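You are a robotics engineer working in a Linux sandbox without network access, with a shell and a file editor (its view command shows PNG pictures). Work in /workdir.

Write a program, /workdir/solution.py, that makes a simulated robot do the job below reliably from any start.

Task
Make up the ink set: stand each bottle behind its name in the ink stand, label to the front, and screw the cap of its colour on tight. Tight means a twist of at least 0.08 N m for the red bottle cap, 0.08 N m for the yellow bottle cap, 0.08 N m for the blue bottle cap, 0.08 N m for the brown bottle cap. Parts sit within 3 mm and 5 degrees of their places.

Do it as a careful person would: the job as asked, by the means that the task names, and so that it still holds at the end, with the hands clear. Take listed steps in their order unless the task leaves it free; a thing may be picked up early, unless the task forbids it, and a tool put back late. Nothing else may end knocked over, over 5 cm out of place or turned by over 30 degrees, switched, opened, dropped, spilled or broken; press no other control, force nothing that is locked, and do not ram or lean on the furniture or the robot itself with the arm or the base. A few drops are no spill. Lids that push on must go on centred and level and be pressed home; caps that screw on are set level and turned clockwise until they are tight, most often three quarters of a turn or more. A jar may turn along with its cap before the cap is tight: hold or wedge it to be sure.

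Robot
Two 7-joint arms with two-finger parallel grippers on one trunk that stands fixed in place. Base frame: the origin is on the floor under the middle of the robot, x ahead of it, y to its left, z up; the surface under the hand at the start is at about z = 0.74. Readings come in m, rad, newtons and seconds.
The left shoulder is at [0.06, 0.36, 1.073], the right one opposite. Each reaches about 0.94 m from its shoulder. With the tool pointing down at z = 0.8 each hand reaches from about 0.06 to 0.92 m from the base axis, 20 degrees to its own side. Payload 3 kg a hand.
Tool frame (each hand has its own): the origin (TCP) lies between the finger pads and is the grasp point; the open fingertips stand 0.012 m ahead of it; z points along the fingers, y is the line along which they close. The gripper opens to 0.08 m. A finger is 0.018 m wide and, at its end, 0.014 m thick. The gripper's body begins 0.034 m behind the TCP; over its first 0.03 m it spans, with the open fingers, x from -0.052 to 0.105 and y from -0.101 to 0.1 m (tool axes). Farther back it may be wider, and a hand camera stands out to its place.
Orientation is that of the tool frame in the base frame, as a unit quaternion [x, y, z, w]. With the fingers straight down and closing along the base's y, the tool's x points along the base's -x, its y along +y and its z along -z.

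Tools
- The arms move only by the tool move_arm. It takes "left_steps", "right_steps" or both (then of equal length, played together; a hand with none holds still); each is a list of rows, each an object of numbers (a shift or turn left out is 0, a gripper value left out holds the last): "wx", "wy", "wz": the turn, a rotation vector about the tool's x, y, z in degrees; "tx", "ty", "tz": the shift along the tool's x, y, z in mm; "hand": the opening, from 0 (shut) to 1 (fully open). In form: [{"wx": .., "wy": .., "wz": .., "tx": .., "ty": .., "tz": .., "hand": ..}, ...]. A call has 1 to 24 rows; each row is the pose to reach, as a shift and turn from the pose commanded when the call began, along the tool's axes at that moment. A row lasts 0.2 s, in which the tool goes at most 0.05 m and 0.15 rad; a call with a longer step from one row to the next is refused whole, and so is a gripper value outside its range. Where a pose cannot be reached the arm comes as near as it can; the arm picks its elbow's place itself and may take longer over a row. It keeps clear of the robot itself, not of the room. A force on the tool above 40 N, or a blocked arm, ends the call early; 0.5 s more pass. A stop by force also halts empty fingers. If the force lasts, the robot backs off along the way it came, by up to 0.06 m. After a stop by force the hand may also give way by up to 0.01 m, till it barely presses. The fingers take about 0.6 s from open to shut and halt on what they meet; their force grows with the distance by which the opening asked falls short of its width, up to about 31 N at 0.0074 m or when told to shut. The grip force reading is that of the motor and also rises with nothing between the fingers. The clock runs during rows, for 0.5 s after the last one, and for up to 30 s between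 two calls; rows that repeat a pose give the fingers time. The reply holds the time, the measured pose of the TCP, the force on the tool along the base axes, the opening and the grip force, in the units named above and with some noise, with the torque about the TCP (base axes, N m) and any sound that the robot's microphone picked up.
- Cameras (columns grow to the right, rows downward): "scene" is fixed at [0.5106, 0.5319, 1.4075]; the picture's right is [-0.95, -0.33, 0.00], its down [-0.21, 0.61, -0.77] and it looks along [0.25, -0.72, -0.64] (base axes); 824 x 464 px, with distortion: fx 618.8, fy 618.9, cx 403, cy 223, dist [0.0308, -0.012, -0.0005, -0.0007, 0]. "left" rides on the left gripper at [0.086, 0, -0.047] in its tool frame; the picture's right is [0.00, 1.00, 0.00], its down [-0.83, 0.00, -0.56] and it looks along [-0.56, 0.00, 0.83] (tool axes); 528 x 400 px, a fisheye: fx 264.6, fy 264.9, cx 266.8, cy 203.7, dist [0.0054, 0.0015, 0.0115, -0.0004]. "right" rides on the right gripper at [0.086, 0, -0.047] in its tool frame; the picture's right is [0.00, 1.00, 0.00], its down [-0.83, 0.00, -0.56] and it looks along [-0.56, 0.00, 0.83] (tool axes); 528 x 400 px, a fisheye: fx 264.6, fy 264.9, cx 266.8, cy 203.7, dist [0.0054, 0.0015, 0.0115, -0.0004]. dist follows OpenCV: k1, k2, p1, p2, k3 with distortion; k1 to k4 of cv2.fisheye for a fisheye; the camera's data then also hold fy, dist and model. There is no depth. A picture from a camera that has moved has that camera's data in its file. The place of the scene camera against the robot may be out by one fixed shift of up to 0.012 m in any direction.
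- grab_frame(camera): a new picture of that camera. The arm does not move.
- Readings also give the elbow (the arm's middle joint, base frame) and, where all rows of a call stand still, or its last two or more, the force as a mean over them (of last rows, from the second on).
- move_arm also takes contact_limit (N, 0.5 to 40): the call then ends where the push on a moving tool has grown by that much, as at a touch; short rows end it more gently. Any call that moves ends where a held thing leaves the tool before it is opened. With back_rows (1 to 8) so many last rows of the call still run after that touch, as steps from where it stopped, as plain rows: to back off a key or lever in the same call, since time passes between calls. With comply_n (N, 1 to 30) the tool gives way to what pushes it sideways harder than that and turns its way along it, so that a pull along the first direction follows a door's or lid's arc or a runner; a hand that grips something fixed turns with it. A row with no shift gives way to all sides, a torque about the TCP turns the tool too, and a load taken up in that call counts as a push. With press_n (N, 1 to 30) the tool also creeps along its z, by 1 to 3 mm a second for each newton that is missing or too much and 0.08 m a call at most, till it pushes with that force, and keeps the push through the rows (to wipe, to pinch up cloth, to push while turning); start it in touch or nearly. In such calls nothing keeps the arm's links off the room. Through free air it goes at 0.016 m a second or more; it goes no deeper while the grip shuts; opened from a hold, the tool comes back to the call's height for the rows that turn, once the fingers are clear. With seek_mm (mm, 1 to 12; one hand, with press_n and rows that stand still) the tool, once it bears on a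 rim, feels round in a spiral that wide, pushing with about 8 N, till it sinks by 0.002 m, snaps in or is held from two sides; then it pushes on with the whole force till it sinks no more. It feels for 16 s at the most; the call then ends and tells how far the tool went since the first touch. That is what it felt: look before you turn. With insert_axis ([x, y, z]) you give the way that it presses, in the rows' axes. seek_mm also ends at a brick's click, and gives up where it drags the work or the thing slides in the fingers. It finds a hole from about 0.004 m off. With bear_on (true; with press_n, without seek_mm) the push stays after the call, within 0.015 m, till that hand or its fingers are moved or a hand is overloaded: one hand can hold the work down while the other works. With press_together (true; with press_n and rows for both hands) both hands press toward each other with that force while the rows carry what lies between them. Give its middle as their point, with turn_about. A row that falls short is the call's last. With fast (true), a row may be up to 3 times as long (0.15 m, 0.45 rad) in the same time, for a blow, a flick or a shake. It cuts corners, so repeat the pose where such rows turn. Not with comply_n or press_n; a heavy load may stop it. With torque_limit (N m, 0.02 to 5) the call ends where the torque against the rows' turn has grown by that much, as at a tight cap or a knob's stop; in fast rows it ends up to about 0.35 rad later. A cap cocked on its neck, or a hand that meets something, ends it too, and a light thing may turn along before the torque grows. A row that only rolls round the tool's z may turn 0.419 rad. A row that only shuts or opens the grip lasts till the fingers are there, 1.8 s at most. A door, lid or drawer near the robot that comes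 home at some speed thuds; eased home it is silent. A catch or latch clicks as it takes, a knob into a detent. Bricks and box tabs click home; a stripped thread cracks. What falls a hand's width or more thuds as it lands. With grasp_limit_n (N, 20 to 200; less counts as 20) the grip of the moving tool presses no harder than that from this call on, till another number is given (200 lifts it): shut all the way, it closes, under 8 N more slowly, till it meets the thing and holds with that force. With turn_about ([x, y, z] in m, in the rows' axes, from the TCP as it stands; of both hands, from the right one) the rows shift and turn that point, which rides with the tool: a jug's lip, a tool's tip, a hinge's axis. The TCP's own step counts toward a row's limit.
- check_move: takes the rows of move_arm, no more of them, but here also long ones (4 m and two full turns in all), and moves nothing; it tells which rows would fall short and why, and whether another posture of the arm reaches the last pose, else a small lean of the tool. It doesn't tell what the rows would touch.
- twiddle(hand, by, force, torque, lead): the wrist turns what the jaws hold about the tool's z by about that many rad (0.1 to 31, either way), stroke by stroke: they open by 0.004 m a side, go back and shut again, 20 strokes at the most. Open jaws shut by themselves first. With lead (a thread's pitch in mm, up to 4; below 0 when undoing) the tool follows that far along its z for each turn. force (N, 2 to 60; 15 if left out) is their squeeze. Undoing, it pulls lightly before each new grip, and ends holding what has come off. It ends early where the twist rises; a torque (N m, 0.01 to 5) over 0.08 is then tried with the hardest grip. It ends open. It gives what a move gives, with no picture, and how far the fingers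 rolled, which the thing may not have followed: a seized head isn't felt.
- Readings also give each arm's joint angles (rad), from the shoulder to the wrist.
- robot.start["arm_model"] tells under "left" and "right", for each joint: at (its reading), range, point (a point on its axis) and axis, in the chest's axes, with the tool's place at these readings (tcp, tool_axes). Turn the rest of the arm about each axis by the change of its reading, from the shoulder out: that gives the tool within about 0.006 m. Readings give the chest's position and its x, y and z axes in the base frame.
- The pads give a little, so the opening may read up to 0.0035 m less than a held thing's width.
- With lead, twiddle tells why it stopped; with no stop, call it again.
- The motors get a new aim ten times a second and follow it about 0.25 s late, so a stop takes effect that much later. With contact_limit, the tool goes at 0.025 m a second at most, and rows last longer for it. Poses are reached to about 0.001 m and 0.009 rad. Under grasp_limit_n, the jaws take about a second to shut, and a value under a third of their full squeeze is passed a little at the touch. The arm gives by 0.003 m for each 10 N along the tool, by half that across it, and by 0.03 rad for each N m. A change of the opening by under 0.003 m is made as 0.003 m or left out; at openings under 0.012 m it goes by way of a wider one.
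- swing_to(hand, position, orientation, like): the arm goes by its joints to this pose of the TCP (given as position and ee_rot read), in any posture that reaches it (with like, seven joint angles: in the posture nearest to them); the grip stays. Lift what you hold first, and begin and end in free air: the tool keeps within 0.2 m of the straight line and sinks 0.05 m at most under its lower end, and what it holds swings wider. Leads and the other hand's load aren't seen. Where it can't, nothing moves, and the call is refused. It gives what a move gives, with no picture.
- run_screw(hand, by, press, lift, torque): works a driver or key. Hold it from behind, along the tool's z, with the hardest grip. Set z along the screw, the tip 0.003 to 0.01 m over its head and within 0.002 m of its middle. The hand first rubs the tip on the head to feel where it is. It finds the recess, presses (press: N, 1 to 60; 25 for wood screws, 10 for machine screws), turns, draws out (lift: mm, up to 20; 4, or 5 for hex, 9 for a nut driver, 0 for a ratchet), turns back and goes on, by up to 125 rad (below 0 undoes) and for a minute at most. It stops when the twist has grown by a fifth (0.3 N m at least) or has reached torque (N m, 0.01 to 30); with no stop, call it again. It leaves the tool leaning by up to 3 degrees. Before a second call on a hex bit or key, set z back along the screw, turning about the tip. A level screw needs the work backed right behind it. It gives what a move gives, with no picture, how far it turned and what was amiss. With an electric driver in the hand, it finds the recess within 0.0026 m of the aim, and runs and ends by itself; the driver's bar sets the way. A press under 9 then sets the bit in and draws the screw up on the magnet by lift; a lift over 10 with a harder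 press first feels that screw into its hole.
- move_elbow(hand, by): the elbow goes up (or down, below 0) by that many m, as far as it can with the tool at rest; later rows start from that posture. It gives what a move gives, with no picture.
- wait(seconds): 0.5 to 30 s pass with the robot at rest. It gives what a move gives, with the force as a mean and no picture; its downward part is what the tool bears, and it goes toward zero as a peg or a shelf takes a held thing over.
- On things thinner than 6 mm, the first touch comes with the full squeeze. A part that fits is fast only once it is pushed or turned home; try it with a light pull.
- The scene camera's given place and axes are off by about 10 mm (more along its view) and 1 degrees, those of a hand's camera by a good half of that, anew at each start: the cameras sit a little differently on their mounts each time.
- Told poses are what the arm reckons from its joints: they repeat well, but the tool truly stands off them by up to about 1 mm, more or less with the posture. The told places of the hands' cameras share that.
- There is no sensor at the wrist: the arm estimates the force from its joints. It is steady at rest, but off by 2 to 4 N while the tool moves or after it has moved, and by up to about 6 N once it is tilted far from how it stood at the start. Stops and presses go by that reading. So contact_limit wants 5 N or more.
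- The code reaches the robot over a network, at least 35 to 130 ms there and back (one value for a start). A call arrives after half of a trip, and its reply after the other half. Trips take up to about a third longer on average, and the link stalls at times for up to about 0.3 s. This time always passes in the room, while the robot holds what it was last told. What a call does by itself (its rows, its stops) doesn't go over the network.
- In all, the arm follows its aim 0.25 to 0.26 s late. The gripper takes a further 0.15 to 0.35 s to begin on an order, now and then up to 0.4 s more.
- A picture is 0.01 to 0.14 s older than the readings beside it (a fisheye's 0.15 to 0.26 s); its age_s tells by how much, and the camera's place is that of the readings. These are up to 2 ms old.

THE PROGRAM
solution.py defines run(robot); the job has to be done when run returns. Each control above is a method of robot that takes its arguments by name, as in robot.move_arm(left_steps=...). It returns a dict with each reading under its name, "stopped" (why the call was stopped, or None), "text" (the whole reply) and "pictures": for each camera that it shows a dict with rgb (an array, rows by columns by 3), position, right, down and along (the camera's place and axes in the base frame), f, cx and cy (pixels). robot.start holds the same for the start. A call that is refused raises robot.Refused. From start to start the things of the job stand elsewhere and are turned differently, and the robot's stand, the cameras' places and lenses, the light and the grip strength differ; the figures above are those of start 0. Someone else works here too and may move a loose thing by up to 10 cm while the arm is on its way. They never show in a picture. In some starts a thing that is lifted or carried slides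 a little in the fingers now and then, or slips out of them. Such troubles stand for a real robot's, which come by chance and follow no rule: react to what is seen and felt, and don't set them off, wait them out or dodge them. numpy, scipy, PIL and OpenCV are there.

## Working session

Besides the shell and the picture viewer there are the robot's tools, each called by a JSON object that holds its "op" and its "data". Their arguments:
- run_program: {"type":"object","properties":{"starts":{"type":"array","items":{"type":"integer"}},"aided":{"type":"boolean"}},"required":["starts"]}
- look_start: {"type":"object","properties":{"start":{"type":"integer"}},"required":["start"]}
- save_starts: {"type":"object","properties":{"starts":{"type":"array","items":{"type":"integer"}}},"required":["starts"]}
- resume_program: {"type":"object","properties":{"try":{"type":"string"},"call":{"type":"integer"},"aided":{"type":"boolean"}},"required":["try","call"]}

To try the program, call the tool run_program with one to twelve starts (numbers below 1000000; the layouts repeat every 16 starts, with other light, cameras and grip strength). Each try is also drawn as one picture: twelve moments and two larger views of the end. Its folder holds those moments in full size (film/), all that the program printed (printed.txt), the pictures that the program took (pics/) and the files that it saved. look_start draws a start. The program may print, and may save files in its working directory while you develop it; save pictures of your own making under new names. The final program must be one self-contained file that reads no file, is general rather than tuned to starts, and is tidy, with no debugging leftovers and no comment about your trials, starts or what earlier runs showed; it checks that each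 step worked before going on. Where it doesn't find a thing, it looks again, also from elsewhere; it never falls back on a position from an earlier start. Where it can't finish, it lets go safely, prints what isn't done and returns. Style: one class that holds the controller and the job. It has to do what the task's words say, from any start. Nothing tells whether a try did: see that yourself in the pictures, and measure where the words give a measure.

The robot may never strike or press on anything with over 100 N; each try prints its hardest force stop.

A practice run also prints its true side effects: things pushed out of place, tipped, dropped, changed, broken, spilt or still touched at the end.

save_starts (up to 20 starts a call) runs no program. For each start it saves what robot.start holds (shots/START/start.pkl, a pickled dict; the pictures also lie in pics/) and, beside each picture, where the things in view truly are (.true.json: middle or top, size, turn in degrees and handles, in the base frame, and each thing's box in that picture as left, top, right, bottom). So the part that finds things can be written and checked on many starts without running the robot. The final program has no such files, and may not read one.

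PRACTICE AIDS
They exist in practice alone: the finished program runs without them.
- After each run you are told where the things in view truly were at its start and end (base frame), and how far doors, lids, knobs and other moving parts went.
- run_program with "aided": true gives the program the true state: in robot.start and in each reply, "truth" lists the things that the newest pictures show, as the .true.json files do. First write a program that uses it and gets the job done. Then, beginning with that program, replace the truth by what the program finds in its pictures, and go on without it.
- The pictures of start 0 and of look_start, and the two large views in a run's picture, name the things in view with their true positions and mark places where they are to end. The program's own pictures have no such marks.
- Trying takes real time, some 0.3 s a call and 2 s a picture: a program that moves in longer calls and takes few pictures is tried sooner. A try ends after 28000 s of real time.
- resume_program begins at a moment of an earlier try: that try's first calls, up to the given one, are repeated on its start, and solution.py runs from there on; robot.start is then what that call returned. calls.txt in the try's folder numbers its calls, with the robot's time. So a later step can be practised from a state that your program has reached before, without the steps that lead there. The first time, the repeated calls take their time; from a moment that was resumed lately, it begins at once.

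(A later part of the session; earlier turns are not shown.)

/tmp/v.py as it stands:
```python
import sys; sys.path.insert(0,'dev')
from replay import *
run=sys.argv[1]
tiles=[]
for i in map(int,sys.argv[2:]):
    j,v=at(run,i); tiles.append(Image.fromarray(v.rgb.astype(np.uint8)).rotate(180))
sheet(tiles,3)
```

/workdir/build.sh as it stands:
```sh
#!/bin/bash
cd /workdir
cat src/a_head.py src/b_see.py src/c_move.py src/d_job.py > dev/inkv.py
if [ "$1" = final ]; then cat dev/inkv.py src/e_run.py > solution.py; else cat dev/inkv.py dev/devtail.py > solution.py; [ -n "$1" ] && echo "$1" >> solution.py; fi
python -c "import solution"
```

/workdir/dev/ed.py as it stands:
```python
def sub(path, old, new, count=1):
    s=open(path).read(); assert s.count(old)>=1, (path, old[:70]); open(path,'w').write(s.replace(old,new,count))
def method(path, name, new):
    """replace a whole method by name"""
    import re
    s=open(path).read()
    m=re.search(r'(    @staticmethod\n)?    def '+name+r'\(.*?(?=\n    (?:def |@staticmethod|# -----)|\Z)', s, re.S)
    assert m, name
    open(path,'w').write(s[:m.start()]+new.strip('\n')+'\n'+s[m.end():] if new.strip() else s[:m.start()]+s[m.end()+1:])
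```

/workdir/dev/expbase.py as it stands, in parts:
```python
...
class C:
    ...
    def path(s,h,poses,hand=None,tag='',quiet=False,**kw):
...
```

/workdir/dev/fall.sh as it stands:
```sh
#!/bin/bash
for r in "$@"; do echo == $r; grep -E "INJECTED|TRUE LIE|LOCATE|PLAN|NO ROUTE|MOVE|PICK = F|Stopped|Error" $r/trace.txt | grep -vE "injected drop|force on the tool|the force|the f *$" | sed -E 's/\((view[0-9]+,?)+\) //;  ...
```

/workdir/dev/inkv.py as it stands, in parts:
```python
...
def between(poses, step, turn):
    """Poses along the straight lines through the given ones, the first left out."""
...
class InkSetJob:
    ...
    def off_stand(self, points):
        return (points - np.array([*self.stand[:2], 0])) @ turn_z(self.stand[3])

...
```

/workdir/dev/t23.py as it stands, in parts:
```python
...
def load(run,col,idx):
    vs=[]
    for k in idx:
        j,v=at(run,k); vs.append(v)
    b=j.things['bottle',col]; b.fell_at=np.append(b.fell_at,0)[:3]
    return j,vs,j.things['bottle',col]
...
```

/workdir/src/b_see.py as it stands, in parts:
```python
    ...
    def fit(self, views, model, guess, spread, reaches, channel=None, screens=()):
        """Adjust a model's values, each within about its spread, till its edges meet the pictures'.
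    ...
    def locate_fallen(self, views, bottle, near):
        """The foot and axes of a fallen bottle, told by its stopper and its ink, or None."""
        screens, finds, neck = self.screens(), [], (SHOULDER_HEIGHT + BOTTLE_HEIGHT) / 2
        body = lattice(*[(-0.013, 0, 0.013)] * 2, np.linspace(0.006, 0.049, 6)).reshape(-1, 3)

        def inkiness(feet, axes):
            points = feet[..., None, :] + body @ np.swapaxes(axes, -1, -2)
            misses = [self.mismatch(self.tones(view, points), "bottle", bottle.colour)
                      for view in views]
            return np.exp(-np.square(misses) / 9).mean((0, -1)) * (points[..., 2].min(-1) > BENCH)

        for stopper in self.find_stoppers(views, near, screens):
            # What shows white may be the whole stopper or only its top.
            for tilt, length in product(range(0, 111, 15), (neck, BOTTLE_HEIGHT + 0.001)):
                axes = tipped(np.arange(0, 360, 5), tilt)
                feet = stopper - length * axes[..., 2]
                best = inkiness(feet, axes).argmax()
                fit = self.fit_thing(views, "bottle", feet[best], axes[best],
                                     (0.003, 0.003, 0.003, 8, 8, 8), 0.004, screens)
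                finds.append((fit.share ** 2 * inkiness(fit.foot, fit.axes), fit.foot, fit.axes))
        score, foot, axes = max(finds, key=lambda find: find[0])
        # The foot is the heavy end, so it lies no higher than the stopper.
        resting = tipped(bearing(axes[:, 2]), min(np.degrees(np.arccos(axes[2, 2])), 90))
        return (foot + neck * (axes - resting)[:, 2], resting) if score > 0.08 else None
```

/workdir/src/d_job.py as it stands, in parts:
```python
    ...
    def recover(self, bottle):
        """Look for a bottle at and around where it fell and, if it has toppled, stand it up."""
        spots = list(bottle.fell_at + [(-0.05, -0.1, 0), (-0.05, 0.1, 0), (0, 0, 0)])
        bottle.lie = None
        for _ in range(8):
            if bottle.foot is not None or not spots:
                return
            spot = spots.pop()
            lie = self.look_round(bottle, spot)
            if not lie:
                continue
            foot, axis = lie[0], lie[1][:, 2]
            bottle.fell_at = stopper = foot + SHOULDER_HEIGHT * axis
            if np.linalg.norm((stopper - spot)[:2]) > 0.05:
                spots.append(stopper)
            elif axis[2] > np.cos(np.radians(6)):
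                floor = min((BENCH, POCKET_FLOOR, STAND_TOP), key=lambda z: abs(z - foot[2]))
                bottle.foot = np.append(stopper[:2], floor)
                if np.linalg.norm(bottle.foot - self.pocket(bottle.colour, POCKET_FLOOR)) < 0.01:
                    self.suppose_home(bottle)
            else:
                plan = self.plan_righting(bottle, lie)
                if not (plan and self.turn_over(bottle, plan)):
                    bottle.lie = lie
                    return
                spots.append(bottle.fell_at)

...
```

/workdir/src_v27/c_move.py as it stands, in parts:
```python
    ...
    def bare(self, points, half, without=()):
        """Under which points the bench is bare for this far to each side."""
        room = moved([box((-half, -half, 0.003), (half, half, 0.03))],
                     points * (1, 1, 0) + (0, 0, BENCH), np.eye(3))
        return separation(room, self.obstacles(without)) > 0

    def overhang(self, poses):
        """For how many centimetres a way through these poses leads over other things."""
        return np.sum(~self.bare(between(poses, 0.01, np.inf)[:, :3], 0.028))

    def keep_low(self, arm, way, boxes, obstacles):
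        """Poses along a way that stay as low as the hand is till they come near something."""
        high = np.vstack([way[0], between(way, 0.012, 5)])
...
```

```bash
cd /workdir && cat > /tmp/e.py <<'E'
import sys; sys.path.insert(0,'dev')
from ed import *
sub('src/d_job.py','bottle.fell_at = stopper = foot','stopper = foot')
sub('src/d_job.py','                    bottle.lie = lie\n','                    bottle.lie, bottle.fell_at = lie, stopper\n')
sub('dev/t23.py',"    b=j.things['bottle',col]; b.fell_at","    b=j.things['bottle',col]; b.lie=None; b.fell_at")
E
python /tmp/e.py && ./build.sh && (timeout 560 python dev/t23.py '03[04]*' 2>&1| cut -c1-150)
```

```text
0 034_start352 blue [818. -90. 803.] (0, -89.0) | (array([-0.46, -1.58, -0.14]), 47, 2)  9.5s
1 034_start352 red [812.   1. 803.] (0, -90.0) | (array([-1.42,  0.44,  0.04]), -20, 1)  9.6s
2 034_start353 red [725. 131. 758.] (90, 98.0) | (array([-1.6 , -2.57,  2.84]), 95, 90)  9.5s
3 034_start353 red [649. 130. 758.] (90, 179.0) | (array([ 0.65,  0.68, -1.45]), -179, 85)  9.3s
4 034_start354 brown [810. -43. 803.] (0, -84.0) | (array([-0.76,  0.34,  0.1 ]), -48, 1)  9.5s
5 034_start354 red [759. 358. 758.] (90, 103.0) | (array([ 0.97, -2.58,  3.46]), 104, 90)  9.2s
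6 034_start354 red [710. 246. 758.] (90, 180.0) | (array([ 1.53, -0.15,  2.29]), 178, 90)  9.0s
7 034_start354 brown [810. -43. 803.] (0, -84.0) | (array([-2.64,  0.8 ,  0.46]), -19, 4)  9.5s
8 034_start354 brown [808. -47. 803.] (0, -87.0) | (array([-0.61, -0.39,  0.17]), -32, 0)  9.6s
9 034_start355 brown [691.  46. 758.] (90, -90.0) | (array([1.61, 0.43, 2.94]), -179, 90)  9.9s
10 034_start357 yellow [703.  74. 758.] (90, -65.0) | (array([ 1.41, -0.51,  1.1 ]), -156, 90)  9.6s
11 034_start357 blue [666.   8. 758.] (90, -90.0) | (array([0.78, 0.49, 1.04]), -180, 90)  10.6s
12 034_start357 red [760. 122. 803.] (0, -89.0) | (array([0.44, 0.89, 0.03]), -142, 1)  11.2s
13 034_start357 yellow [703.  74. 758.] (90, -65.0) | (array([ 1.72, -0.59,  1.55]), -157, 90)  10.7s
14 034_start360 yellow [697.  96. 758.] (90, -89.0) | (array([1.54, 0.54, 2.3 ]), -179, 90)  10.1s
15 034_start360 blue [753.  56. 803.] (0, -102.0) | (array([0.56, 0.18, 1.04]), 135, 1)  10.1s
16 034_start360 red [763. 154. 803.] (0, -88.0) | (array([0.62, 0.13, 1.12]), -134, 0)  10.7s
```

```bash
cd /workdir && (timeout 570 python dev/t23.py '02[3-6]*' 2>&1| cut -c1-150)
```

```text
(no output)
```

```bash
cd /workdir && grep -l "TRUE LIE" runs/*/trace.txt | tr '\n' ' '; ./build.sh "INJECT.update(cap=0, bottle=4, rows=(0.4,0.9), nocaps=1)"
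```

```text
runs/023_start213/trace.txt runs/023_start214/trace.txt runs/023_start215/trace.txt runs/023_start216/trace.txt runs/024_start213/trace.txt runs/024_start214/trace.txt runs/024_start215/trace.txt runs/024_start216/trace.txt runs/025_start213/trace.txt runs/025_start214/trace.txt runs/025_start215/trace.txt runs/025_start216/trace.txt runs/026_start217/trace.txt runs/026_start218/trace.txt runs/026_start219/trace.txt runs/026_start220/trace.txt runs/026_start221/trace.txt runs/026_start222/trace.txt runs/026_start224/trace.txt runs/026_start228/trace.txt runs/030_start317/trace.txt runs/030_start319/trace.txt runs/034_start352/trace.txt runs/034_start353/trace.txt runs/034_start354/trace.txt runs/034_start355/trace.txt runs/034_start357/trace.txt runs/034_start360/trace.txt 
```

{"op": "run_program", "data": {"starts": [354,355,357,361,362,367], "aided": true}}

```text
start 354: the program ran to its end; ended at 941 s after 437 calls; force stops 0; side effects: none; picture: runs/035_start354/film.png
truly, at the start (base frame, m): madder ink bottle middle [0.769, 0.318, 0.775], turned -75.0 degrees; weld ink bottle middle [0.738, 0.098, 0.775], turned 107.0 degrees; woad ink bottle middle [0.647, 0.09, 0.775], turned -112.0 degrees; walnut ink bottle middle [0.67, 0.167, 0.775], turned -23.0 degrees; red bottle cap middle [0.664, -0.126, 0.748], turned -110.0 degrees; yellow bottle cap middle [0.671, 0.001, 0.748], turned 108.0 degrees; blue bottle cap middle [0.822, -0.197, 0.748], turned -55.0 degrees; brown bottle cap middle [0.741, -0.054, 0.748], turned -122.0 degrees; pine brush head middle [0.85, 0.378, 0.786], turned -90.0 degrees; brush yoke middle [0.72, 0.47, 0.745], turned -87.0 degrees; hemp brush head middle [0.85, 0.419, 0.786],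 turned -90.0 degrees; flax brush head middle [0.85, 0.46, 0.786], turned -90.0 degrees
truly, at the end (base frame, m): madder ink bottle middle [0.83, 0.108, 0.783], turned -90.0 degrees; weld ink bottle middle [0.829, 0.056, 0.783], turned -90.0 degrees; woad ink bottle middle [0.83, 0.004, 0.783], turned -90.0 degrees; walnut ink bottle middle [0.829, -0.049, 0.783], turned -90.0 degrees; red bottle cap middle [0.664, -0.126, 0.748], turned -110.0 degrees; yellow bottle cap middle [0.671, 0.001, 0.748], turned 108.0 degrees; blue bottle cap middle [0.822, -0.197, 0.748], turned -55.0 degrees; brown bottle cap middle [0.636, -0.082, 0.748], turned 103.0 degrees; grooved cheek middle [0.66, -0.635, 0.75], turned -90.0 degrees; brush yoke middle [0.72, 0.47, 0.745], turned -87.0 degrees; grooved cheek middle [0.708, -0.635, 0.75], turned 90.0 degrees; mould divider middle [0.79, -0.565, 0.75], turned -87.0 degrees; flax brush head middle [0.85, 0.46, 0.786], turned -90.0 degrees; heather brush head middle [0.85, 0.501, 0.786], turned -90.0 degrees; mould divider middle [0.79, -0.612, 0.75], turned -92.0 degrees; hemp brush head middle [0.85, 0.419, 0.786], turned -90.0 degrees
{'SLID ': 2, 'TRUE SLIDE': 0, 'DROPPED': 5, 'NO ROUTE': 0, 'NOT SEEN': 0, 'PICK = False': 0, 'LOOK_FROM': 58, 'LOWER': 10, 'TURN_OVER': 4} Not done: the red cap is not screwed on tight; the yellow cap is not screwed on tight; the blue cap is not screwed on tight; the brown cap is not screwed on tight

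start 355: the program ran to its end; ended at 1619 s after 718 calls; force stops 0; side effects: none; picture: runs/035_start355/film.png
truly, at the start (base frame, m): madder ink bottle middle [0.627, 0.294, 0.775], turned 61.0 degrees; weld ink bottle middle [0.664, 0.088, 0.775], turned -2.0 degrees; woad ink bottle middle [0.696, 0.241, 0.775], turned -74.0 degrees; walnut ink bottle middle [0.792, 0.208, 0.775], turned -83.0 degrees; red bottle cap middle [0.592, -0.136, 0.748], turned -122.0 degrees; yellow bottle cap middle [0.614, 0.032, 0.748], turned -63.0 degrees; blue bottle cap middle [0.621, -0.212, 0.748], turned 28.0 degrees; brown bottle cap middle [0.695, -0.067, 0.748], turned 133.0 degrees; ink stand middle [0.78, 0.03, 0.754], turned -90.0 degrees; brush yoke middle [0.67, 0.47, 0.745], turned -87.0 degrees; pine brush head middle [0.8, 0.378, 0.786], turned -90.0 degrees; hemp brush head middle [0.8, 0.419, 0.786], turned -90.0 degrees; flax brush head middle [0.8, 0.46, 0.786], turned -90.0 degrees
truly, at the end (base frame, m): madder ink bottle middle [0.78, 0.108, 0.783], turned -89.0 degrees; weld ink bottle middle [0.693, 0.107, 0.758], turned 108.0 degrees; woad ink bottle middle [0.78, 0.004, 0.783], turned -89.0 degrees; walnut ink bottle middle [0.7, 0.049, 0.758], turned -119.0 degrees; red bottle cap middle [0.592, -0.136, 0.748], turned -122.0 degrees; yellow bottle cap middle [0.614, 0.032, 0.748], turned -63.0 degrees; blue bottle cap middle [0.621, -0.212, 0.748], turned 28.0 degrees; brown bottle cap middle [0.695, -0.067, 0.748], turned 133.0 degrees; brush yoke middle [0.67, 0.47, 0.745], turned -87.0 degrees; grooved cheek middle [0.61, -0.635, 0.75], turned -90.0 degrees; grooved cheek middle [0.658, -0.635, 0.75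], turned 90.0 degrees; mould divider middle [0.74, -0.565, 0.75], turned -87.0 degrees; flax brush head middle [0.8, 0.46, 0.786], turned -90.0 degrees; heather brush head middle [0.8, 0.501, 0.786], turned -90.0 degrees; hemp brush head middle [0.8, 0.419, 0.786], turned -90.0 degrees; rush brush head middle [0.8, 0.542, 0.786], turned -90.0 degrees
{'SLID ': 0, 'TRUE SLIDE': 0, 'DROPPED': 2, 'NO ROUTE': 0, 'NOT SEEN': 0, 'PICK = False': 5, 'LOOK_FROM': 181, 'LOWER': 6, 'TURN_OVER': 16} Not done: the yellow bottle is not in its pocket; the brown bottle is not in its pocket; the red cap is not screwed on tight; the yellow cap is not screwed on tight; the blue cap is not screwed on tight; the brown cap is not screwed on tight

start 357: the program ran to its end; ended at 813 s after 424 calls; force stops 0; side effects: none; picture: runs/035_start357/film.png
truly, at the start (base frame, m): madder ink bottle middle [0.595, 0.221, 0.775], turned -78.0 degrees; weld ink bottle middle [0.64, 0.018, 0.775], turned 90.0 degrees; woad ink bottle middle [0.616, 0.125, 0.775], turned -85.0 degrees; walnut ink bottle middle [0.766, 0.24, 0.775], turned -70.0 degrees; red bottle cap middle [0.678, -0.218, 0.748], turned -115.0 degrees; yellow bottle cap middle [0.715, -0.096, 0.748], turned -152.0 degrees; blue bottle cap middle [0.761, -0.202, 0.748], turned -146.0 degrees; brown bottle cap middle [0.616, -0.12, 0.748], turned -62.0 degrees; pine brush head middle [0.8, 0.378, 0.786], turned -90.0 degrees; ink stand middle [0.78, 0.03, 0.754], turned -90.0 degrees; brush yoke middle [0.67, 0.47, 0.745], turned -87.0 degrees; hemp brush head middle [0.8, 0.419, 0.786], turned -90.0 degrees; flax brush head middle [0.8, 0.46, 0.786], turned -90.0 degrees
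truly, at the end (base frame, m): madder ink bottle middle [0.78, 0.108, 0.783], turned -90.0 degrees; weld ink bottle middle [0.78, 0.056, 0.783], turned -90.0 degrees; woad ink bottle middle [0.78, 0.003, 0.783], turned -90.0 degrees; walnut ink bottle middle [0.833, 0.057, 0.775], turned -82.0 degrees; red bottle cap middle [0.678, -0.218, 0.748], turned -115.0 degrees; yellow bottle cap middle [0.715, -0.096, 0.748], turned -152.0 degrees; blue bottle cap middle [0.761, -0.202, 0.748], turned -146.0 degrees; brown bottle cap middle [0.616, -0.12, 0.748], turned -62.0 degrees; brush yoke middle [0.67, 0.47, 0.745], turned -87.0 degrees; grooved cheek middle [0.61, -0.635, 0.75], turned -90.0 degrees; grooved cheek middle [0.658, -0.635, 0.75], turned 90.0 degrees; mould divider middle [0.74, -0.565, 0.75], turned -87.0 degrees; heather brush head middle [0.8, 0.501, 0.786], turned -90.0 degrees; flax brush head middle [0.8, 0.46, 0.786], turned -90.0 degrees; rush brush head middle [0.8, 0.542, 0.786], turned -90.0 degrees; hemp brush head middle [0.8, 0.419, 0.786], turned -90.0 degrees
{'SLID ': 0, 'TRUE SLIDE': 1, 'DROPPED': 4, 'NO ROUTE': 0, 'NOT SEEN': 0, 'PICK = False': 0, 'LOOK_FROM': 87, 'LOWER': 8, 'TURN_OVER': 2} Not done: the brown bottle is not in its pocket; the red cap is not screwed on tight; the yellow cap is not screwed on tight; the blue cap is not screwed on tight; the brown cap is not screwed on tight

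start 361: the program ran to its end; ended at 395 s after 232 calls; force stops 0; side effects: none; picture: runs/035_start361/film.png
truly, at the start (base frame, m): madder ink bottle middle [0.739, 0.264, 0.775], turned 104.0 degrees; weld ink bottle middle [0.594, 0.07, 0.775], turned -171.0 degrees; woad ink bottle middle [0.586, 0.157, 0.775], turned -71.0 degrees; walnut ink bottle middle [0.729, 0.184, 0.775], turned -138.0 degrees; red bottle cap middle [0.54, -0.23, 0.748], turned -81.0 degrees; yellow bottle cap middle [0.622, -0.065, 0.748], turned 94.0 degrees; blue bottle cap middle [0.691, -0.272, 0.748], turned -46.0 degrees; brown bottle cap middle [0.57, -0.108, 0.748], turned -76.0 degrees; pine brush head middle [0.75, 0.328, 0.786], turned -90.0 degrees; hemp brush head middle [0.75, 0.369, 0.786], turned -90.0 degrees; flax brush head middle [0.75, 0.41, 0.786], turned -90.0 degrees; ink stand middle [0.73, -0.02, 0.754], turned -90.0 degrees; brush yoke middle [0.62, 0.42, 0.745], turned -87.0 degrees; heather brush head middle [0.75, 0.451, 0.786], turned -90.0 degrees; rush brush head middle [0.75, 0.492, 0.786], turned -90.0 degrees; ink set leaflet middle [0.91, -0.001, 0.873], turned -82.0 degrees
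truly, at the end (base frame, m): madder ink bottle middle [0.731, 0.058, 0.783], turned -90.0 degrees; weld ink bottle middle [0.731, 0.006, 0.783], turned -90.0 degrees; woad ink bottle middle [0.731, -0.046, 0.783], turned -90.0 degrees; walnut ink bottle middle [0.731, -0.098, 0.783], turned -90.0 degrees; red bottle cap middle [0.54, -0.23, 0.748], turned -81.0 degrees; yellow bottle cap middle [0.622, -0.065, 0.748], turned 94.0 degrees; blue bottle cap middle [0.691, -0.272, 0.748], turned -46.0 degrees; brown bottle cap middle [0.57, -0.108, 0.748], turned -76.0 degrees; brush yoke middle [0.62, 0.42, 0.745], turned -87.0 degrees; rush brush head middle [0.75, 0.492, 0.786], turned -90.0 degrees; heather brush head middle [0.75, 0.451, 0.786], turned -90.0 degrees; flax brush head middle [0.75, 0.41, 0.786], turned -90.0 degrees; grooved cheek middle [0.56, -0.685, 0.75], turned -90.0 degrees; hemp brush head middle [0.75, 0.369, 0.786], turned -90.0 degrees; grooved cheek middle [0.608, -0.685, 0.75], turned 90.0 degrees; mould divider middle [0.69, -0.615, 0.75], turned -87.0 degrees
{'SLID ': 0, 'TRUE SLIDE': 0, 'DROPPED': 4, 'NO ROUTE': 0, 'NOT SEEN': 0, 'PICK = False': 0, 'LOOK_FROM': 17, 'LOWER': 4, 'TURN_OVER': 0} Not done: the red cap is not screwed on tight; the yellow cap is not screwed on tight; the blue cap is not screwed on tight; the brown cap is not screwed on tight

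start 362: the program ran to its end; ended at 628 s after 314 calls; force stops 0; side effects: none; picture: runs/035_start362/film.png
truly, at the start (base frame, m): madder ink bottle middle [0.735, 0.281, 0.775], turned -71.0 degrees; weld ink bottle middle [0.674, -0.01, 0.775], turned -103.0 degrees; woad ink bottle middle [0.65, 0.148, 0.775], turned 40.0 degrees; walnut ink bottle middle [0.82, 0.231, 0.775], turned -90.0 degrees; red bottle cap middle [0.6, -0.161, 0.748], turned -115.0 degrees; yellow bottle cap middle [0.692, -0.146, 0.748], turned 71.0 degrees; blue bottle cap middle [0.752, -0.259, 0.748], turned -95.0 degrees; brown bottle cap middle [0.644, -0.218, 0.748], turned -64.0 degrees; brush yoke middle [0.67, 0.42, 0.745], turned -87.0 degrees
truly, at the end (base frame, m): madder ink bottle middle [0.781, 0.058, 0.783], turned -90.0 degrees; weld ink bottle middle [0.781, 0.006, 0.783], turned -90.0 degrees; woad ink bottle middle [0.781, -0.046, 0.783], turned -90.0 degrees; walnut ink bottle middle [0.78, -0.098, 0.783], turned -89.0 degrees; red bottle cap middle [0.6, -0.161, 0.748], turned -115.0 degrees; yellow bottle cap middle [0.692, -0.146, 0.748], turned 71.0 degrees; blue bottle cap middle [0.752, -0.259, 0.748], turned -95.0 degrees; brown bottle cap middle [0.644, -0.218, 0.748], turned -64.0 degrees; brush yoke middle [0.67, 0.42, 0.745], turned -87.0 degrees; grooved cheek middle [0.61, -0.685, 0.75], turned -90.0 degrees; grooved cheek middle [0.658, -0.685, 0.75], turned 90.0 degrees; rush brush head middle [0.8, 0.492, 0.786], turned -90.0 degrees; heather brush head middle [0.8, 0.451, 0.786], turned -90.0 degrees; flax brush head middle [0.8, 0.41, 0.786], turned -90.0 degrees; mould divider middle [0.74, -0.615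, 0.75], turned -87.0 degrees; hemp brush head middle [0.8, 0.369, 0.786], turned -90.0 degrees
{'SLID ': 0, 'TRUE SLIDE': 0, 'DROPPED': 4, 'NO ROUTE': 0, 'NOT SEEN': 0, 'PICK = False': 1, 'LOOK_FROM': 29, 'LOWER': 6, 'TURN_OVER': 3} Not done: the red cap is not screwed on tight; the yellow cap is not screwed on tight; the blue cap is not screwed on tight; the brown cap is not screwed on tight

start 367: the program ran to its end; ended at 719 s after 350 calls; force stops 0; side effects: none; picture: runs/035_start367/film.png
truly, at the start (base frame, m): madder ink bottle middle [0.702, 0.283, 0.775], turned -79.0 degrees; weld ink bottle middle [0.668, -0.006, 0.775], turned -117.0 degrees; woad ink bottle middle [0.693, 0.126, 0.775], turned -90.0 degrees; walnut ink bottle middle [0.758, 0.215, 0.775], turned -85.0 degrees; red bottle cap middle [0.598, -0.081, 0.748], turned -87.0 degrees; yellow bottle cap middle [0.603, -0.014, 0.748], turned 153.0 degrees; blue bottle cap middle [0.714, -0.09, 0.748], turned -50.0 degrees; brown bottle cap middle [0.737, -0.174, 0.748], turned -125.0 degrees; ink stand middle [0.78, 0.03, 0.754], turned -90.0 degrees; mould divider middle [0.74, -0.565, 0.75], turned -87.0 degrees
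truly, at the end (base frame, m): madder ink bottle middle [0.78, 0.109, 0.783], turned -89.0 degrees; weld ink bottle middle [0.781, 0.056, 0.783], turned -90.0 degrees; woad ink bottle middle [0.78, 0.005, 0.783], turned -90.0 degrees; walnut ink bottle middle [0.781, -0.047, 0.783], turned -90.0 degrees; red bottle cap middle [0.598, -0.081, 0.748], turned -87.0 degrees; yellow bottle cap middle [0.603, -0.014, 0.748], turned 153.0 degrees; blue bottle cap middle [0.714, -0.09, 0.748], turned -50.0 degrees; brown bottle cap middle [0.737, -0.174, 0.748], turned -125.0 degrees; brush yoke middle [0.67, 0.47, 0.745], turned -87.0 degrees; grooved cheek middle [0.61, -0.635, 0.75], turned -90.0 degrees; grooved cheek middle [0.658, -0.635, 0.75], turned 90.0 degrees; mould divider middle [0.74, -0.565, 0.75], turned -87.0 degrees; flax brush head middle [0.8, 0.46, 0.786], turned -90.0 degrees; heather brush head middle [0.8, 0.501, 0.786], turned -90.0 degrees; hemp brush head middle [0.8, 0.419, 0.786], turned -90.0 degrees; rush brush head middle [0.8, 0.542, 0.786], turned -90.0 degrees
{'SLID ': 1, 'TRUE SLIDE': 0, 'DROPPED': 4, 'NO ROUTE': 0, 'NOT SEEN': 0, 'PICK = False': 0, 'LOOK_FROM': 41, 'LOWER': 9, 'TURN_OVER': 1} Not done: the red cap is not screwed on tight; the yellow cap is not screwed on tight; the blue cap is not screwed on tight; the brown cap is not screwed on tight
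```

```bash
cd /workdir && N=30 W=160 dev/fall.sh runs/035_start355; grep -E "TURN_OVER" runs/035_start355/trace.txt | head -5 | cut -c1-200; grep -E "brown" runs/035_start357/trace.txt | sed -n '8,60p' | cut -c1-140 | grep -vE "LOOK_FROM|TRUE LIE" | head -24
```

```text
== runs/035_start355
 89 PLAN (red,yellow,blue,brown) = plan(brown left home
 105 INJECTED brown hand [-47 9 853] [(([-106, 11, 758. ]), 90, -77)]
 133 TRUE LIE brown [18, 19, 20, 21] [([0.674, 0.042, 0.758], 90, -77)]
 133 LOCATE_FALLEN brown [733 39 853] = ([709 52 761. ],az -165 tilt 90)
 165 TRUE LIE brown [22, 23, 24, 25] [([0.674, 0.042, 0.758], 90, -77)]
 165 LOCATE_FALLEN brown [655 38 761. ] = ([666 72 744],az 97 tilt 14)
 165 RIGHT turn(left [664 89 815 -83 5. 0. ] -> [680 10 813. 0. 10. 180. ])
 237 TRUE LIE brown [26, 27, 28, 29] [([0.672, 0.047, 0.758], 90, -76)]
 237 LOCATE_FALLEN brown [681 10 847] = ([686 42 750],az -71 tilt 31)
 237 RIGHT turn(left [698 7 813 108 0. 180. ] -> [680 90 813. -60. 30. 0. ])
 318 TRUE LIE brown [30, 31, 32, 33] [([0.678, 0.021, 0.758], 90, -80)]
 318 LOCATE_FALLEN brown [680 90 844] = ([713 27 755],az -170 tilt 87)
 350 TRUE LIE brown [34, 35, 36, 37] [([0.678, 0.021, 0.758], 90, -80)]
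 350 LOCATE_FALLEN brown [658 18. 759] = ([714 26 760],az -171 tilt 90)
 350 RIGHT turn(left [673 20. 760 8 0. 0. ] -> [694 53 758. -30. 0. 0. ])
 381 MOVE left False [694 53 783. -30. 0. 0. ] err [ 1 -0 5] [ 0 -0 0] F [-3, -0, 11] Tz 0.19 op 0.0356 
 403 TRUE LIE brown [38, 39, 40, 41] [([0.699, 0.05, 0.758], 90, -119)]
 403 LOCATE_FALLEN brown [695 52 818] = ([735 46 755],az 164 tilt 86)
 403 RIGHT turn(left [665 66 761. -15 30. 180. ] -> [700 50 813. -60. 45. 0. ])
 520 PLAN (red,yellow,blue) = plan(red left spot
 545 INJECTED red hand [-110. 211 894] [(([-202, 246, 758. ]), 90, -86)]
 571 TRUE LIE red [70, 71, 72, 73] [([0.579, 0.277, 0.758], 90, -86)]
 571 LOCATE_FALLEN red [671 241 894] = ([613 271 758],az 176 tilt 90)
 602 TRUE LIE red [74, 75, 76, 77] [([0.579, 0.277, 0.758], 90, -86)]
 602 LOCATE_FALLEN red [557 275 758] = ([615. 279 759],az -176 tilt 90)
 602 RIGHT turn(right [542 274 759 4 45. 0. ] -> [ 621 250 813. -15. 45. -180. ])
 683 TRUE LIE brown [79, 80, 81, 82] [([0.699, 0.05, 0.758], 90, -119)]
 683 LOCATE_FALLEN brown [682. 61 759] = ([730 33 756],az 152 tilt 87)
 683 RIGHT turn(left [666 68. 760 -27 40. 180. ] -> [700 30 813. -60. 45. 0. ])
 732 PLAN (red,yellow,blue) = plan(yellow left spot
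 214.9   TURN_OVER brown bottle = True 
 300.3   TURN_OVER brown bottle = True 
 386.7   TURN_OVER brown bottle = True 
 429.1   TURN_OVER brown bottle = False 
 652.8   TURN_OVER red bottle = True 
 432.0   measure view50 brown bottle fit([766.2 240.  740. ] h20.1 tilt[0. 0.] n42 0.95)
 435.7   measure view51 brown bottle fit([767.1 239.9 739.5] h19.2 tilt[0. 0.] n44 1.00)
 441.2  INJECTED brown bottle hand [ 36.3  -6.6 855.1] [(array([ 52.7,  26.3, 775. ]), 0, -82.0)]
 446.6  DROPPED brown bottle [816.8  24.  855.1   5.4  15.2   0. ] 0.0
 452.1    NOTE view53 brown bottle None -> [831.9  57.6 740. ] None
 452.1  RECOVER brown bottle = None 
 513.1  RECOVER brown bottle = None 
 568.8  RECOVER brown bottle = None 
 629.3  RECOVER brown bottle = None 
 694.7  RECOVER brown bottle = None 
 724.0    NOTE view108 brown bottle None -> [832.3  57.5 740. ] None
 724.0  RECOVER brown bottle = None 
 752.6    NOTE view116 brown bottle None -> [832.1  57.2 740. ] None
 752.6  RECOVER brown bottle = None 
 781.2    NOTE view124 brown bottle None -> [832.2  57.6 740. ] None
 781.2  RECOVER brown bottle = None 
Not done: the brown bottle is not in its pocket; the red cap is not screwed on tight; the yellow cap is not screwed on tight; the blue cap i
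```

```bash
cd /workdir && sed -n 1,48p runs/035_start355/trace.txt | grep -E "yellow|LOOK" | cut -c1-170; for r in runs/0{17,18,19,21,22,27,30,33}_*; do awk -v r=$r '/PICK = True/{t=$1} /DROPPED/{print r, $1-t, $0}' $r/trace.txt | cut -c1-140; done
```

```text
  70.7  NOTE view0 yellow bottle None -> [664.3  87.8 740. ] None
  70.7  NOTE view0 yellow cap None -> [614.9  31.  740. ] None
  70.7  NOTE view2 yellow bottle [664.3  87.8 740. ] -> None None
  70.7  NOTE view3 yellow bottle None -> [664.1  88.5 740. ] 87.8357
  77.1  LOOK_FROM left [627.9 293.2 865.   83.3   0.    0. ] = view10 
  81.0  LOOK_FROM left [628.3 295.1 865.   -6.5   0.    0. ] = view11 
  85.0  LOOK_FROM left [628.2 294.  865.  -96.6   0.    0. ] = view12 
  89.0  LOOK_FROM left [ 627.3  293.9  865.  -186.7    0.     0. ] = view13 
  89.0  PLAN (red bottle,yellow bottle,blue bottle,brown bottle) = plan(brown bottle left home [793.2 207.7 810.4 -23.3  15.    0. ] -> [780.5 -48.  818.4 -30.1  15.    0
 118.5   LOOK_FROM left [733.3  39.2 910.  -25.5   0.    0. ] = view18 
 122.5   LOOK_FROM left [733.3  39.2 910.   64.5   0.    0. ] = view19 
 129.5   LOOK_FROM left [ 733.3   39.2  910.  -115.5    0.     0. ] = view20 
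 133.6   LOOK_FROM left [ 733.3   39.2  910.  -205.5    0.     0. ] = view21 
 150.8   LOOK_FROM left [655.2  38.2 910.  -28.4   0.    0. ] = view22 
 154.9   LOOK_FROM left [655.2  38.2 910.   61.6   0.    0. ] = view23 
 161.8   LOOK_FROM left [ 655.2   38.2  910.  -118.4    0.     0. ] = view24 
 165.8   LOOK_FROM left [ 655.2   38.2  910.  -208.4    0.     0. ] = view25 
 222.4    NOTE view26 yellow bottle [664.5  88.8 740. ] -> [697.8  10.1 740. ] -4.8875
 222.4   LOOK_FROM left [681.3  10.1 910.  -29.4   0.    0. ] = view26 
runs/017_start63 2.1  152.5  DROPPED brown bottle [758.  216.1 824.1 -25.7  15.    0. ] 0.0
runs/017_start92 1.7  138.4  DROPPED yellow bottle [758.9  49.3 824.6 -29.7  27.    0. ] 0.0
runs/018_start77 2.5  130.1  DROPPED blue bottle [631.6 183.6 853.1 -10.    8.    0. ] 0.0
runs/019_start140 3.2  200.7  DROPPED blue bottle [775.2  53.5 856.5 -19.7  38.9   0. ] 0.0
runs/019_start80 2.6  172.1  DROPPED yellow bottle [ 699.   -17.1  826.2 -137.5   -0.     0. ] 0.0
runs/019_start80 3.5  192.8  DROPPED brown bottle [769.3 118.9 826.3  28.    0.    0. ] 0.0
runs/021_start91 2.8  147.2  DROPPED brown bottle [720.3 201.7 854.8 -15.8   8.    0. ] 0.0
runs/022_start201 4  223.8  DROPPED brown bottle [647.9 129.3 853.3 -15.7   8.    0. ] 0.0
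runs/022_start207 1.5  165.4  DROPPED red bottle [702.3 282.7 823.3  -9.5   8.    0. ] 0.0
runs/022_start207 3.7  271.7  DROPPED red bottle [755.3 168.4 853.6 -17.5   8.    0. ] 0.0
runs/022_start211 4.6  190.1  DROPPED red bottle [ 652.1  263.8  825.6 -101.3    0.1    0. ] 0.0
runs/027_start308 2.6  226.2  DROPPED blue bottle [671.5 242.6 854.8 -29.8  15.    0. ] 0.0
runs/030_start300 3.1  144.6  DROPPED yellow bottle [836.8  54.8 856.  -29.8  26.9   0. ] 0.0
runs/030_start312 3.7  117.4  DROPPED yellow bottle [728.5  90.9 852.6   0.7   0.2   0. ] 0.0
runs/030_start317 2.6  220.5  DROPPED red bottle [619.5 180.8 854.2 -20.    8.    0. ] 0.0
runs/030_start319 3.3   95.0  DROPPED yellow bottle [660.7  64.3 851.9 -12.1  -0.    0. ] 0.0
runs/030_start320 3  133.7  DROPPED blue bottle [712.2  59.8 853.9   3.    8.1   0. ] 0.0
runs/030_start332 2.4  143.8  DROPPED yellow bottle [772.5  51.1 856.3 -29.7  27.    0. ] 0.0
runs/030_start332 1.2  183.8  DROPPED blue bottle [706.1 166.5 820.5  89.2   0.    0. ] 0.0008
runs/033_start340 3.4   97.8  DROPPED yellow bottle [693.6 167.8 825.2 -33.6  -0.1   0. ] 0.0
runs/033_start343 1.7  136.4  DROPPED blue bottle [683.7 222.4 827.8 -47.6  21.    0. ] 0.0
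runs/033_start348 1.6  127.2  DROPPED yellow bottle [ 783.5   36.5  825.7 -125.2    0.     0. ] 0.0
```

```bash
cd /workdir && python /tmp/v.py 035_start355 18 19 22 23 24 25
```

```text
(no output)
```

View /workdir/pics/m.png

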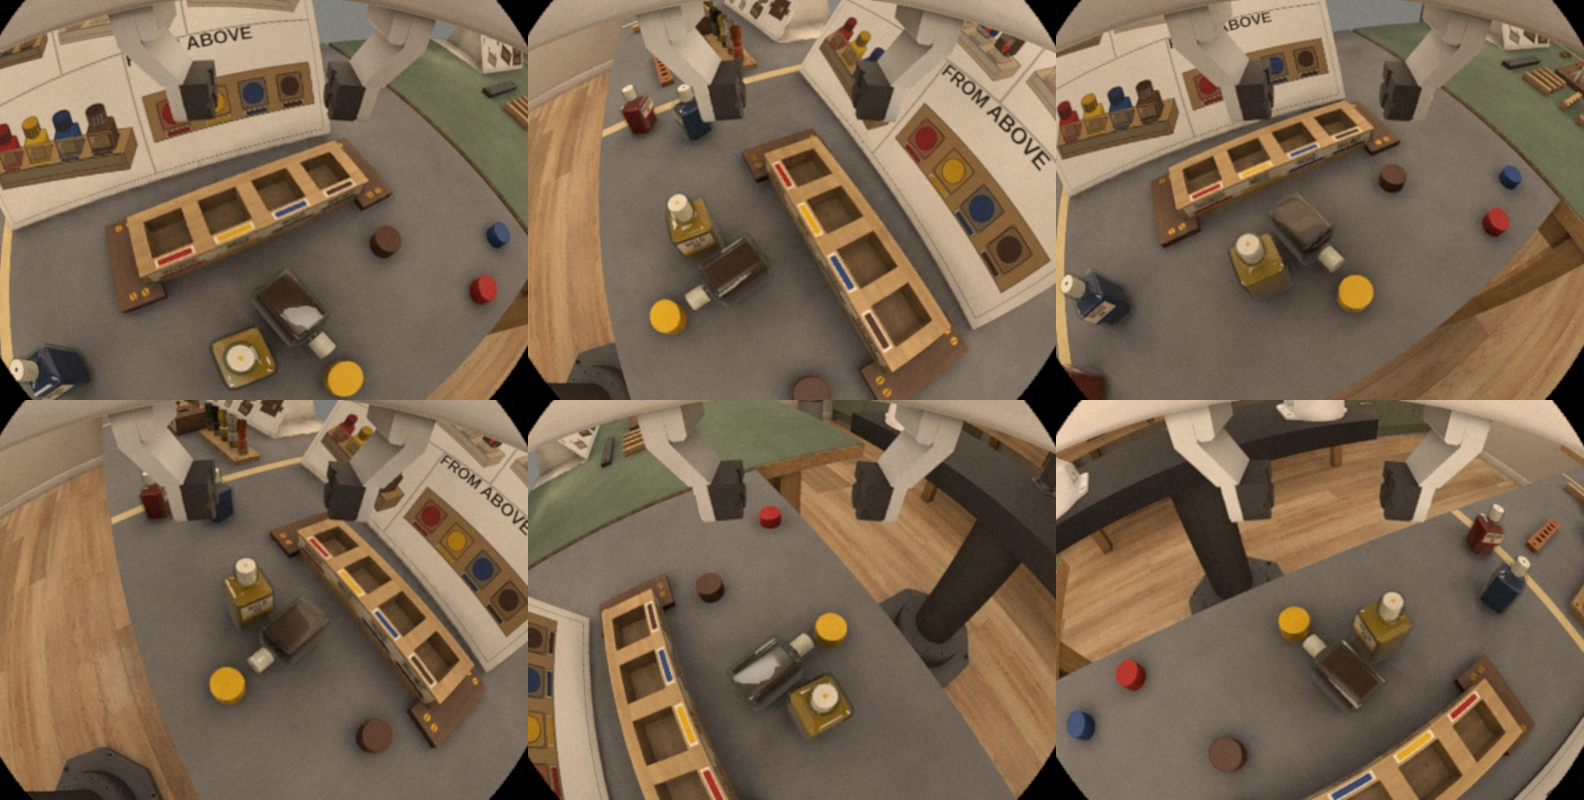

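```bash
cd /workdir && cat > /tmp/e.py <<'E'
import sys; sys.path.insert(0,'dev')
from ed import *
sub('src/b_see.py','''                finds.append((fit.share ** 2 * inkiness(fit.foot, fit.axes), fit.foot, fit.axes))
''','''                support = fit.share * min(fit.count / (33 * len(views)), fit.share)
                finds.append((support * inkiness(fit.foot, fit.axes), fit.foot, fit.axes))
''')
method('src/c_move.py','overhang','''
    def overhang(self, poses):
        """For how many centimetres a way leads over other things or behind the stand."""
        points = between(poses, 0.01, np.inf)[:, :3]
        return np.sum(~self.bare(points, 0.028) | (self.off_stand(points)[:, 0] > 0.03))
''')
E
python /tmp/e.py && ./build.sh && (timeout 570 python dev/t23.py '035_start35[45]' 2>&1| cut -c1-150)
```

```text
0 035_start354 brown [744. -16. 758.] (90, -98.0) | (array([ 0.7 , -0.25,  2.2 ]), 171, 90)  8.9s
1 035_start354 yellow [742. 172. 758.] (90, 79.0) | (array([-0.28, -0.77,  1.43]), 78, 90)  9.1s
2 035_start354 yellow [732. 130. 758.] (90, -176.0) | (array([1.1 , 0.13, 3.18]), -176, 90)  9.1s
3 035_start354 brown [744. -16. 758.] (90, -98.0) | (array([0.5 , 0.2 , 1.82]), 172, 90)  9.1s
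4 035_start354 brown [649.  90. 758.] (90, -90.0) | (array([-0.12,  0.58, -0.2 ]), -179, 85)  8.9s
5 035_start355 brown [674.  42. 758.] (90, -77.0) | (array([1.53, 1.62, 2.97]), -165, 90)  8.4s
6 035_start355 brown [672.  47. 758.] (90, -76.0) | (array([1.82, 0.27, 1.18]), -166, 88)  8.5s
7 035_start355 brown [678.  21. 758.] (90, -80.0) | (array([ 0.96,  0.51, -0.07]), -170, 87)  8.4s
8 035_start355 brown [699.  50. 758.] (90, -119.0) | (array([3.18, 5.72, 0.02]), 164, 86)  8.2s
9 035_start355 red [579. 277. 758.] (90, -86.0) | (array([-0.29, -3.24,  0.12]), 176, 90)  8.4s
10 035_start355 brown [699.  50. 758.] (90, -119.0) | (array([0.83, 0.23, 0.57]), 152, 87)  8.8s
11 035_start355 brown [699.  49. 758.] (90, -119.0) | (array([ 0.9 ,  0.91, -1.06]), 153, 84)  8.7s
```

```bash
cd /workdir && sleep 5; (timeout 570 python dev/t23.py '026*' > /tmp/o1.txt 2>&1 & timeout 570 python dev/t23.py '03[45]_start36*' > /tmp/o2.txt 2>&1; wait; cut -c1-150 /tmp/o1.txt /tmp/o2.txt)
```

```text
0 026_start217 yellow [756.  26. 791.] (90, -78.0) | (array([ 0.8 , -1.35, -4.4 ]), 15, 78)  10.6s
1 026_start217 yellow [650.  20. 763.] (90, 89.0) | (array([ 0.42, -1.41, -1.34]), 176, 84)  10.1s
2 026_start217 brown [730.  19. 785.] (56, -90.0) | (array([ 2.75,  5.63, -5.84]), 96, 39)  11.2s
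3 026_start218 yellow [780.   6. 783.] (0, -90.0) | (array([0.27, 0.39, 0.22]), -50, 1)  10.7s
4 026_start219 yellow [678. 122. 758.] (90, -90.0) | (array([ 2.23, -1.79,  2.33]), 176, 90)  10.6s
5 026_start219 brown [702. 177. 760.] (103, -98.0) | None  10.1s
6 026_start219 blue [713.  84. 758.] (90, 92.0) | (array([0.59, 1.48, 1.94]), -126, 90)  9.9s
7 026_start219 red [767. 162. 803.] (0, -91.0) | (array([-0.19, -1.41,  0.23]), 71, 3)  10.5s
8 026_start219 blue [722.  72. 758.] (90, 75.0) | (array([-0.58,  1.68,  3.14]), -108, 90)  10.0s
9 026_start219 brown [710. 166. 762.] (90, -104.0) | (array([ 1.52, -0.53,  1.8 ]), 165, 90)  9.4s
10 026_start219 brown [709. 165. 758.] (90, -103.0) | (array([0.36, 0.17, 1.6 ]), 166, 90)  8.8s
11 026_start219 blue [722.  72. 758.] (90, 75.0) | (array([-0.89,  1.46,  2.18]), -108, 90)  8.3s
12 026_start220 red [878. 164. 784.] (0, -88.0) | (array([-0.8 , -0.49,  0.76]), -3, 1)  8.4s
13 026_start221 blue [627. 108. 758.] (90, -161.0) | (array([2.48, 1.22, 3.73]), -157, 90)  8.3s
14 026_start221 brown [706.   7. 803.] (0, -93.0) | (array([-0.33,  0.31,  0.32]), -47, 1)  7.9s
15 026_start221 blue [627. 108. 758.] (90, -161.0) | (array([-0.22, -0.54, -1.67]), -161, 85)  8.6s
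16 026_start222 yellow [750. -39. 803.] (0, -81.0) | (array([ 0.32, -0.11, -0.19]), -160, 1)  8.6s
17 026_start224 red [809. 121. 758.] (90, 87.0) | None  8.8s
18 026_start224 brown [779. 216. 763.] (90, 11.0) | (array([-5.29, -3.2 ,  3.45]), 94, 90)  8.3s
19 026_start228 yellow [674. 180. 758.] (90, -107.0) | (array([4.44, 4.01, 3.23]), 167, 90)  8.8s
20 026_start228 red [714. 203. 758.] (90, 139.0) | (array([2.09, 2.72, 1.91]), -178, 90)  9.0s
21 026_start228 yellow [664. 175. 758.] (90, -127.0) | (array([-0.41, -0.76, -1.27]), 140, 86)  8.7s
22 026_start228 red [715. 204. 758.] (90, -180.0) | (array([ 1.43,  0.16, -1.34]), 179, 86)  8.6s
23 026_start228 yellow [661. 174. 758.] (90, -127.0) | (array([-0.9 ,  0.37, -1.66]), 140, 85)  8.8s
24 026_start228 red [715. 203. 758.] (90, -180.0) | (array([1.68, 1.57, 1.3 ]), 179, 90)  8.8s
25 026_start228 yellow [660. 173. 758.] (90, -128.0) | (array([2.27, 3.3 , 1.98]), 146, 90)  8.8s
26 026_start228 red [715. 204. 758.] (90, -180.0) | (array([1.66, 0.4 , 1.35]), 178, 90)  9.0s
0 034_start360 yellow [697.  96. 758.] (90, -89.0) | (array([1.54, 0.54, 2.3 ]), -179, 90)  11.3s
1 034_start360 blue [753.  56. 803.] (0, -102.0) | (array([0.56, 0.18, 1.04]), 135, 1)  10.6s
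2 034_start360 red [763. 154. 803.] (0, -88.0) | (array([0.62, 0.13, 1.12]), -134, 0)  10.0s
3 035_start361 brown [729. -19. 803.] (0, -97.0) | (array([-0.25,  0.05, -0.14]), -68, 0)  11.1s
4 035_start362 red [668.  55. 758.] (90, -63.0) | (array([1.26, 1.03, 3.44]), -152, 90)  10.1s
5 035_start362 red [680.  78. 758.] (90, -121.0) | (array([-0.35,  0.4 ,  0.64]), 149, 90)  9.9s
6 035_start367 blue [768.  69. 794.] (48, -107.0) | (array([-1.01, -0.15, -2.59]), 128, 43)  10.5s
7 035_start367 blue [768.  69. 793.] (48, -107.0) | (array([ 0.05, -1.03, -0.23]), 128, 48)  10.4s
8 035_start367 brown [758. -33. 803.] (0, -85.0) | (array([-0.9 , -0.18, -0.28]), -55, 1)  10.8s
9 035_start367 blue [768.  69. 793.] (49, -108.0) | (array([ 0.05,  0.01, -0.9 ]), 129, 45)  10.3s
```

```bash
cd /workdir && grep -E "MOVE|TURN_OVER|PLAN_RIGHT|NOTE" runs/035_start355/trace.txt | sed -n '20,60p' | sed -E 's/PLAN_RIGHTING \w+ bottle \(.*\) = /RIGHT /' | cut -c1-230 | head -30
```

```text
 296.5     MOVE left False [680.8  90.2 805.  -60.   30.    0. ] err [-0.  -0.1  9.3] [-0.1  0.2 -0.1] F [1.0, -1.3, -0.9] Tz 0.14 op 0.0185 stopped in row 7 (left hand): the force on the tool changed by as much 
 300.3   TURN_OVER brown bottle = True 
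 303.7    NOTE view30 yellow bottle [697.2  11.1 740. ] -> None None
 350.7   RIGHT turn(left [673.2  20.  760.5   8.8   0.    0. ] -> [694.7  53.7 758.  -30.    0.    0. ]) cpu 0.8
 381.8    MOVE left False [694.7  53.7 783.  -30.    0.    0. ] err [ 1.1 -0.9  5.1] [ 0.4 -0.2  0.3] F [-3.7, -0.6, 11.2] Tz 0.19 op 0.0356  
 383.2     MOVE left False [695.8  52.8 750.  -30.    0.    0. ] err [-0.5 -0.3 38.3] [-0.1 -0.2  0.1] F [-1.4, -2.4, 3.5] Tz 0.07 op 0.0356 stopped in row 4 (left hand): the force on the tool changed by as much 
 386.7   TURN_OVER brown bottle = True 
 403.8   RIGHT turn(left [665.7  66.1 761.  -15.9  30.  180. ] -> [700.8  50.2 813.  -60.   45.    0. ]) cpu 0.0
 429.1    MOVE left False [665.7  66.1 761.  -15.9  30.  180. ] err [-0.   0.1 29. ] [ 0.1 -0.1  0. ] F [-1.3, -1.9, -0.1] Tz 0.46 op 0.0498 stopped in row 2 (left hand): the force on the tool changed by as much 
 429.1   TURN_OVER brown bottle = False 
 551.2  MOVE left False [680.6 230.5 825.7  10.   -0.1   0. ] err [-9.4 11.2 69. ] [  0.1  -0.  -37.1] F [-0.9, -1.2, 0.4] Tz 0.03 op 0.0 injected drop 
 602.8   RIGHT turn(right [542.2 274.3 759.8   4.4  45.    0. ] -> [ 621.2  250.3  813.   -15.    45.  -180. ]) cpu 0.1
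 649.3     MOVE right False [ 621.2  250.3  805.   -15.    45.  -180. ] err [0.  0.6 6.7] [-0.2  0.2  0.1] F [-0.8, -0.7, 1.2] Tz 0.21 op 0.0185 stopped in row 11 (right hand): the force on the tool changed by as mu 
 652.8   TURN_OVER red bottle = True 
 665.7    NOTE view78 red bottle None -> [624.  249.7 740. ] None
 683.4   RIGHT turn(left [666.3  68.  760.7 -27.9  40.  180. ] -> [700.7  30.2 813.  -60.   45.    0. ]) cpu 0.0
 708.9    MOVE left False [666.3  68.  760.7 -27.9  40.  180. ] err [ 0.6  0.2 30.5] [-0.   0.  -0.1] F [-0.8, -2.6, -0.3] Tz 0.32 op 0.0495 stopped in row 2 (left hand): the force on the tool changed by as much 
 708.9   TURN_OVER brown bottle = False 
 732.3   NOTE view86 red bottle [623.6 249.3 740. ] -> [623.2 250.3 740. ] 165.1429
 766.7   RIGHT turn(left [666.   67.7 761.4 -27.2  40.  180. ] -> [700.7  30.2 813.  -90.   45.    0. ]) cpu 0.0
 791.8    MOVE left False [666.   67.7 761.4 -27.2  40.  180. ] err [ 0.5 -0.5 29.9] [ 0.  -0.2  0. ] F [-0.6, -0.2, 0.1] Tz 0.28 op 0.0502 stopped in row 2 (left hand): the force on the tool changed by as much 
 791.8   TURN_OVER brown bottle = False 
 904.8    NOTE view121 blue bottle None -> [701.1 240.7 740. ] 16.9892
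 919.9   RIGHT turn(left [667.   67.7 760.3 -26.7  40.  180. ] -> [700.7  30.2 813.  -60.   45.    0. ]) cpu 0.0
 945.2    MOVE left False [667.   67.7 760.3 -26.7  40.  180. ] err [ 0.  -0.7 30.9] [ 0.1 -0.   0.3] F [-0.8, -0.5, 0.4] Tz -0.08 op 0.0498 stopped in row 2 (left hand): the force on the tool changed by as much 
 945.2   TURN_OVER brown bottle = False 
 999.0   RIGHT turn(left [666.1  67.7 761.5 -26.7  40.  180. ] -> [701.4  30.1 813.  -75.   45.    0. ]) cpu 0.0
1024.6    MOVE left False [666.1  67.7 761.5 -26.7  40.  180. ] err [ 0.   0.3 29.6] [ 0.2 -0.   0.2] F [-0.9, -2.2, -0.3] Tz 0.3 op 0.0498 stopped in row 2 (left hand): the force on the tool changed by as much 
1024.6   TURN_OVER brown bottle = False 
1055.2   RIGHT turn(left [665.8  67.5 760.7 -26.   40.  180. ] -> [701.4  30.1 813.  -60.   45.    0. ]) cpu 0.0
```

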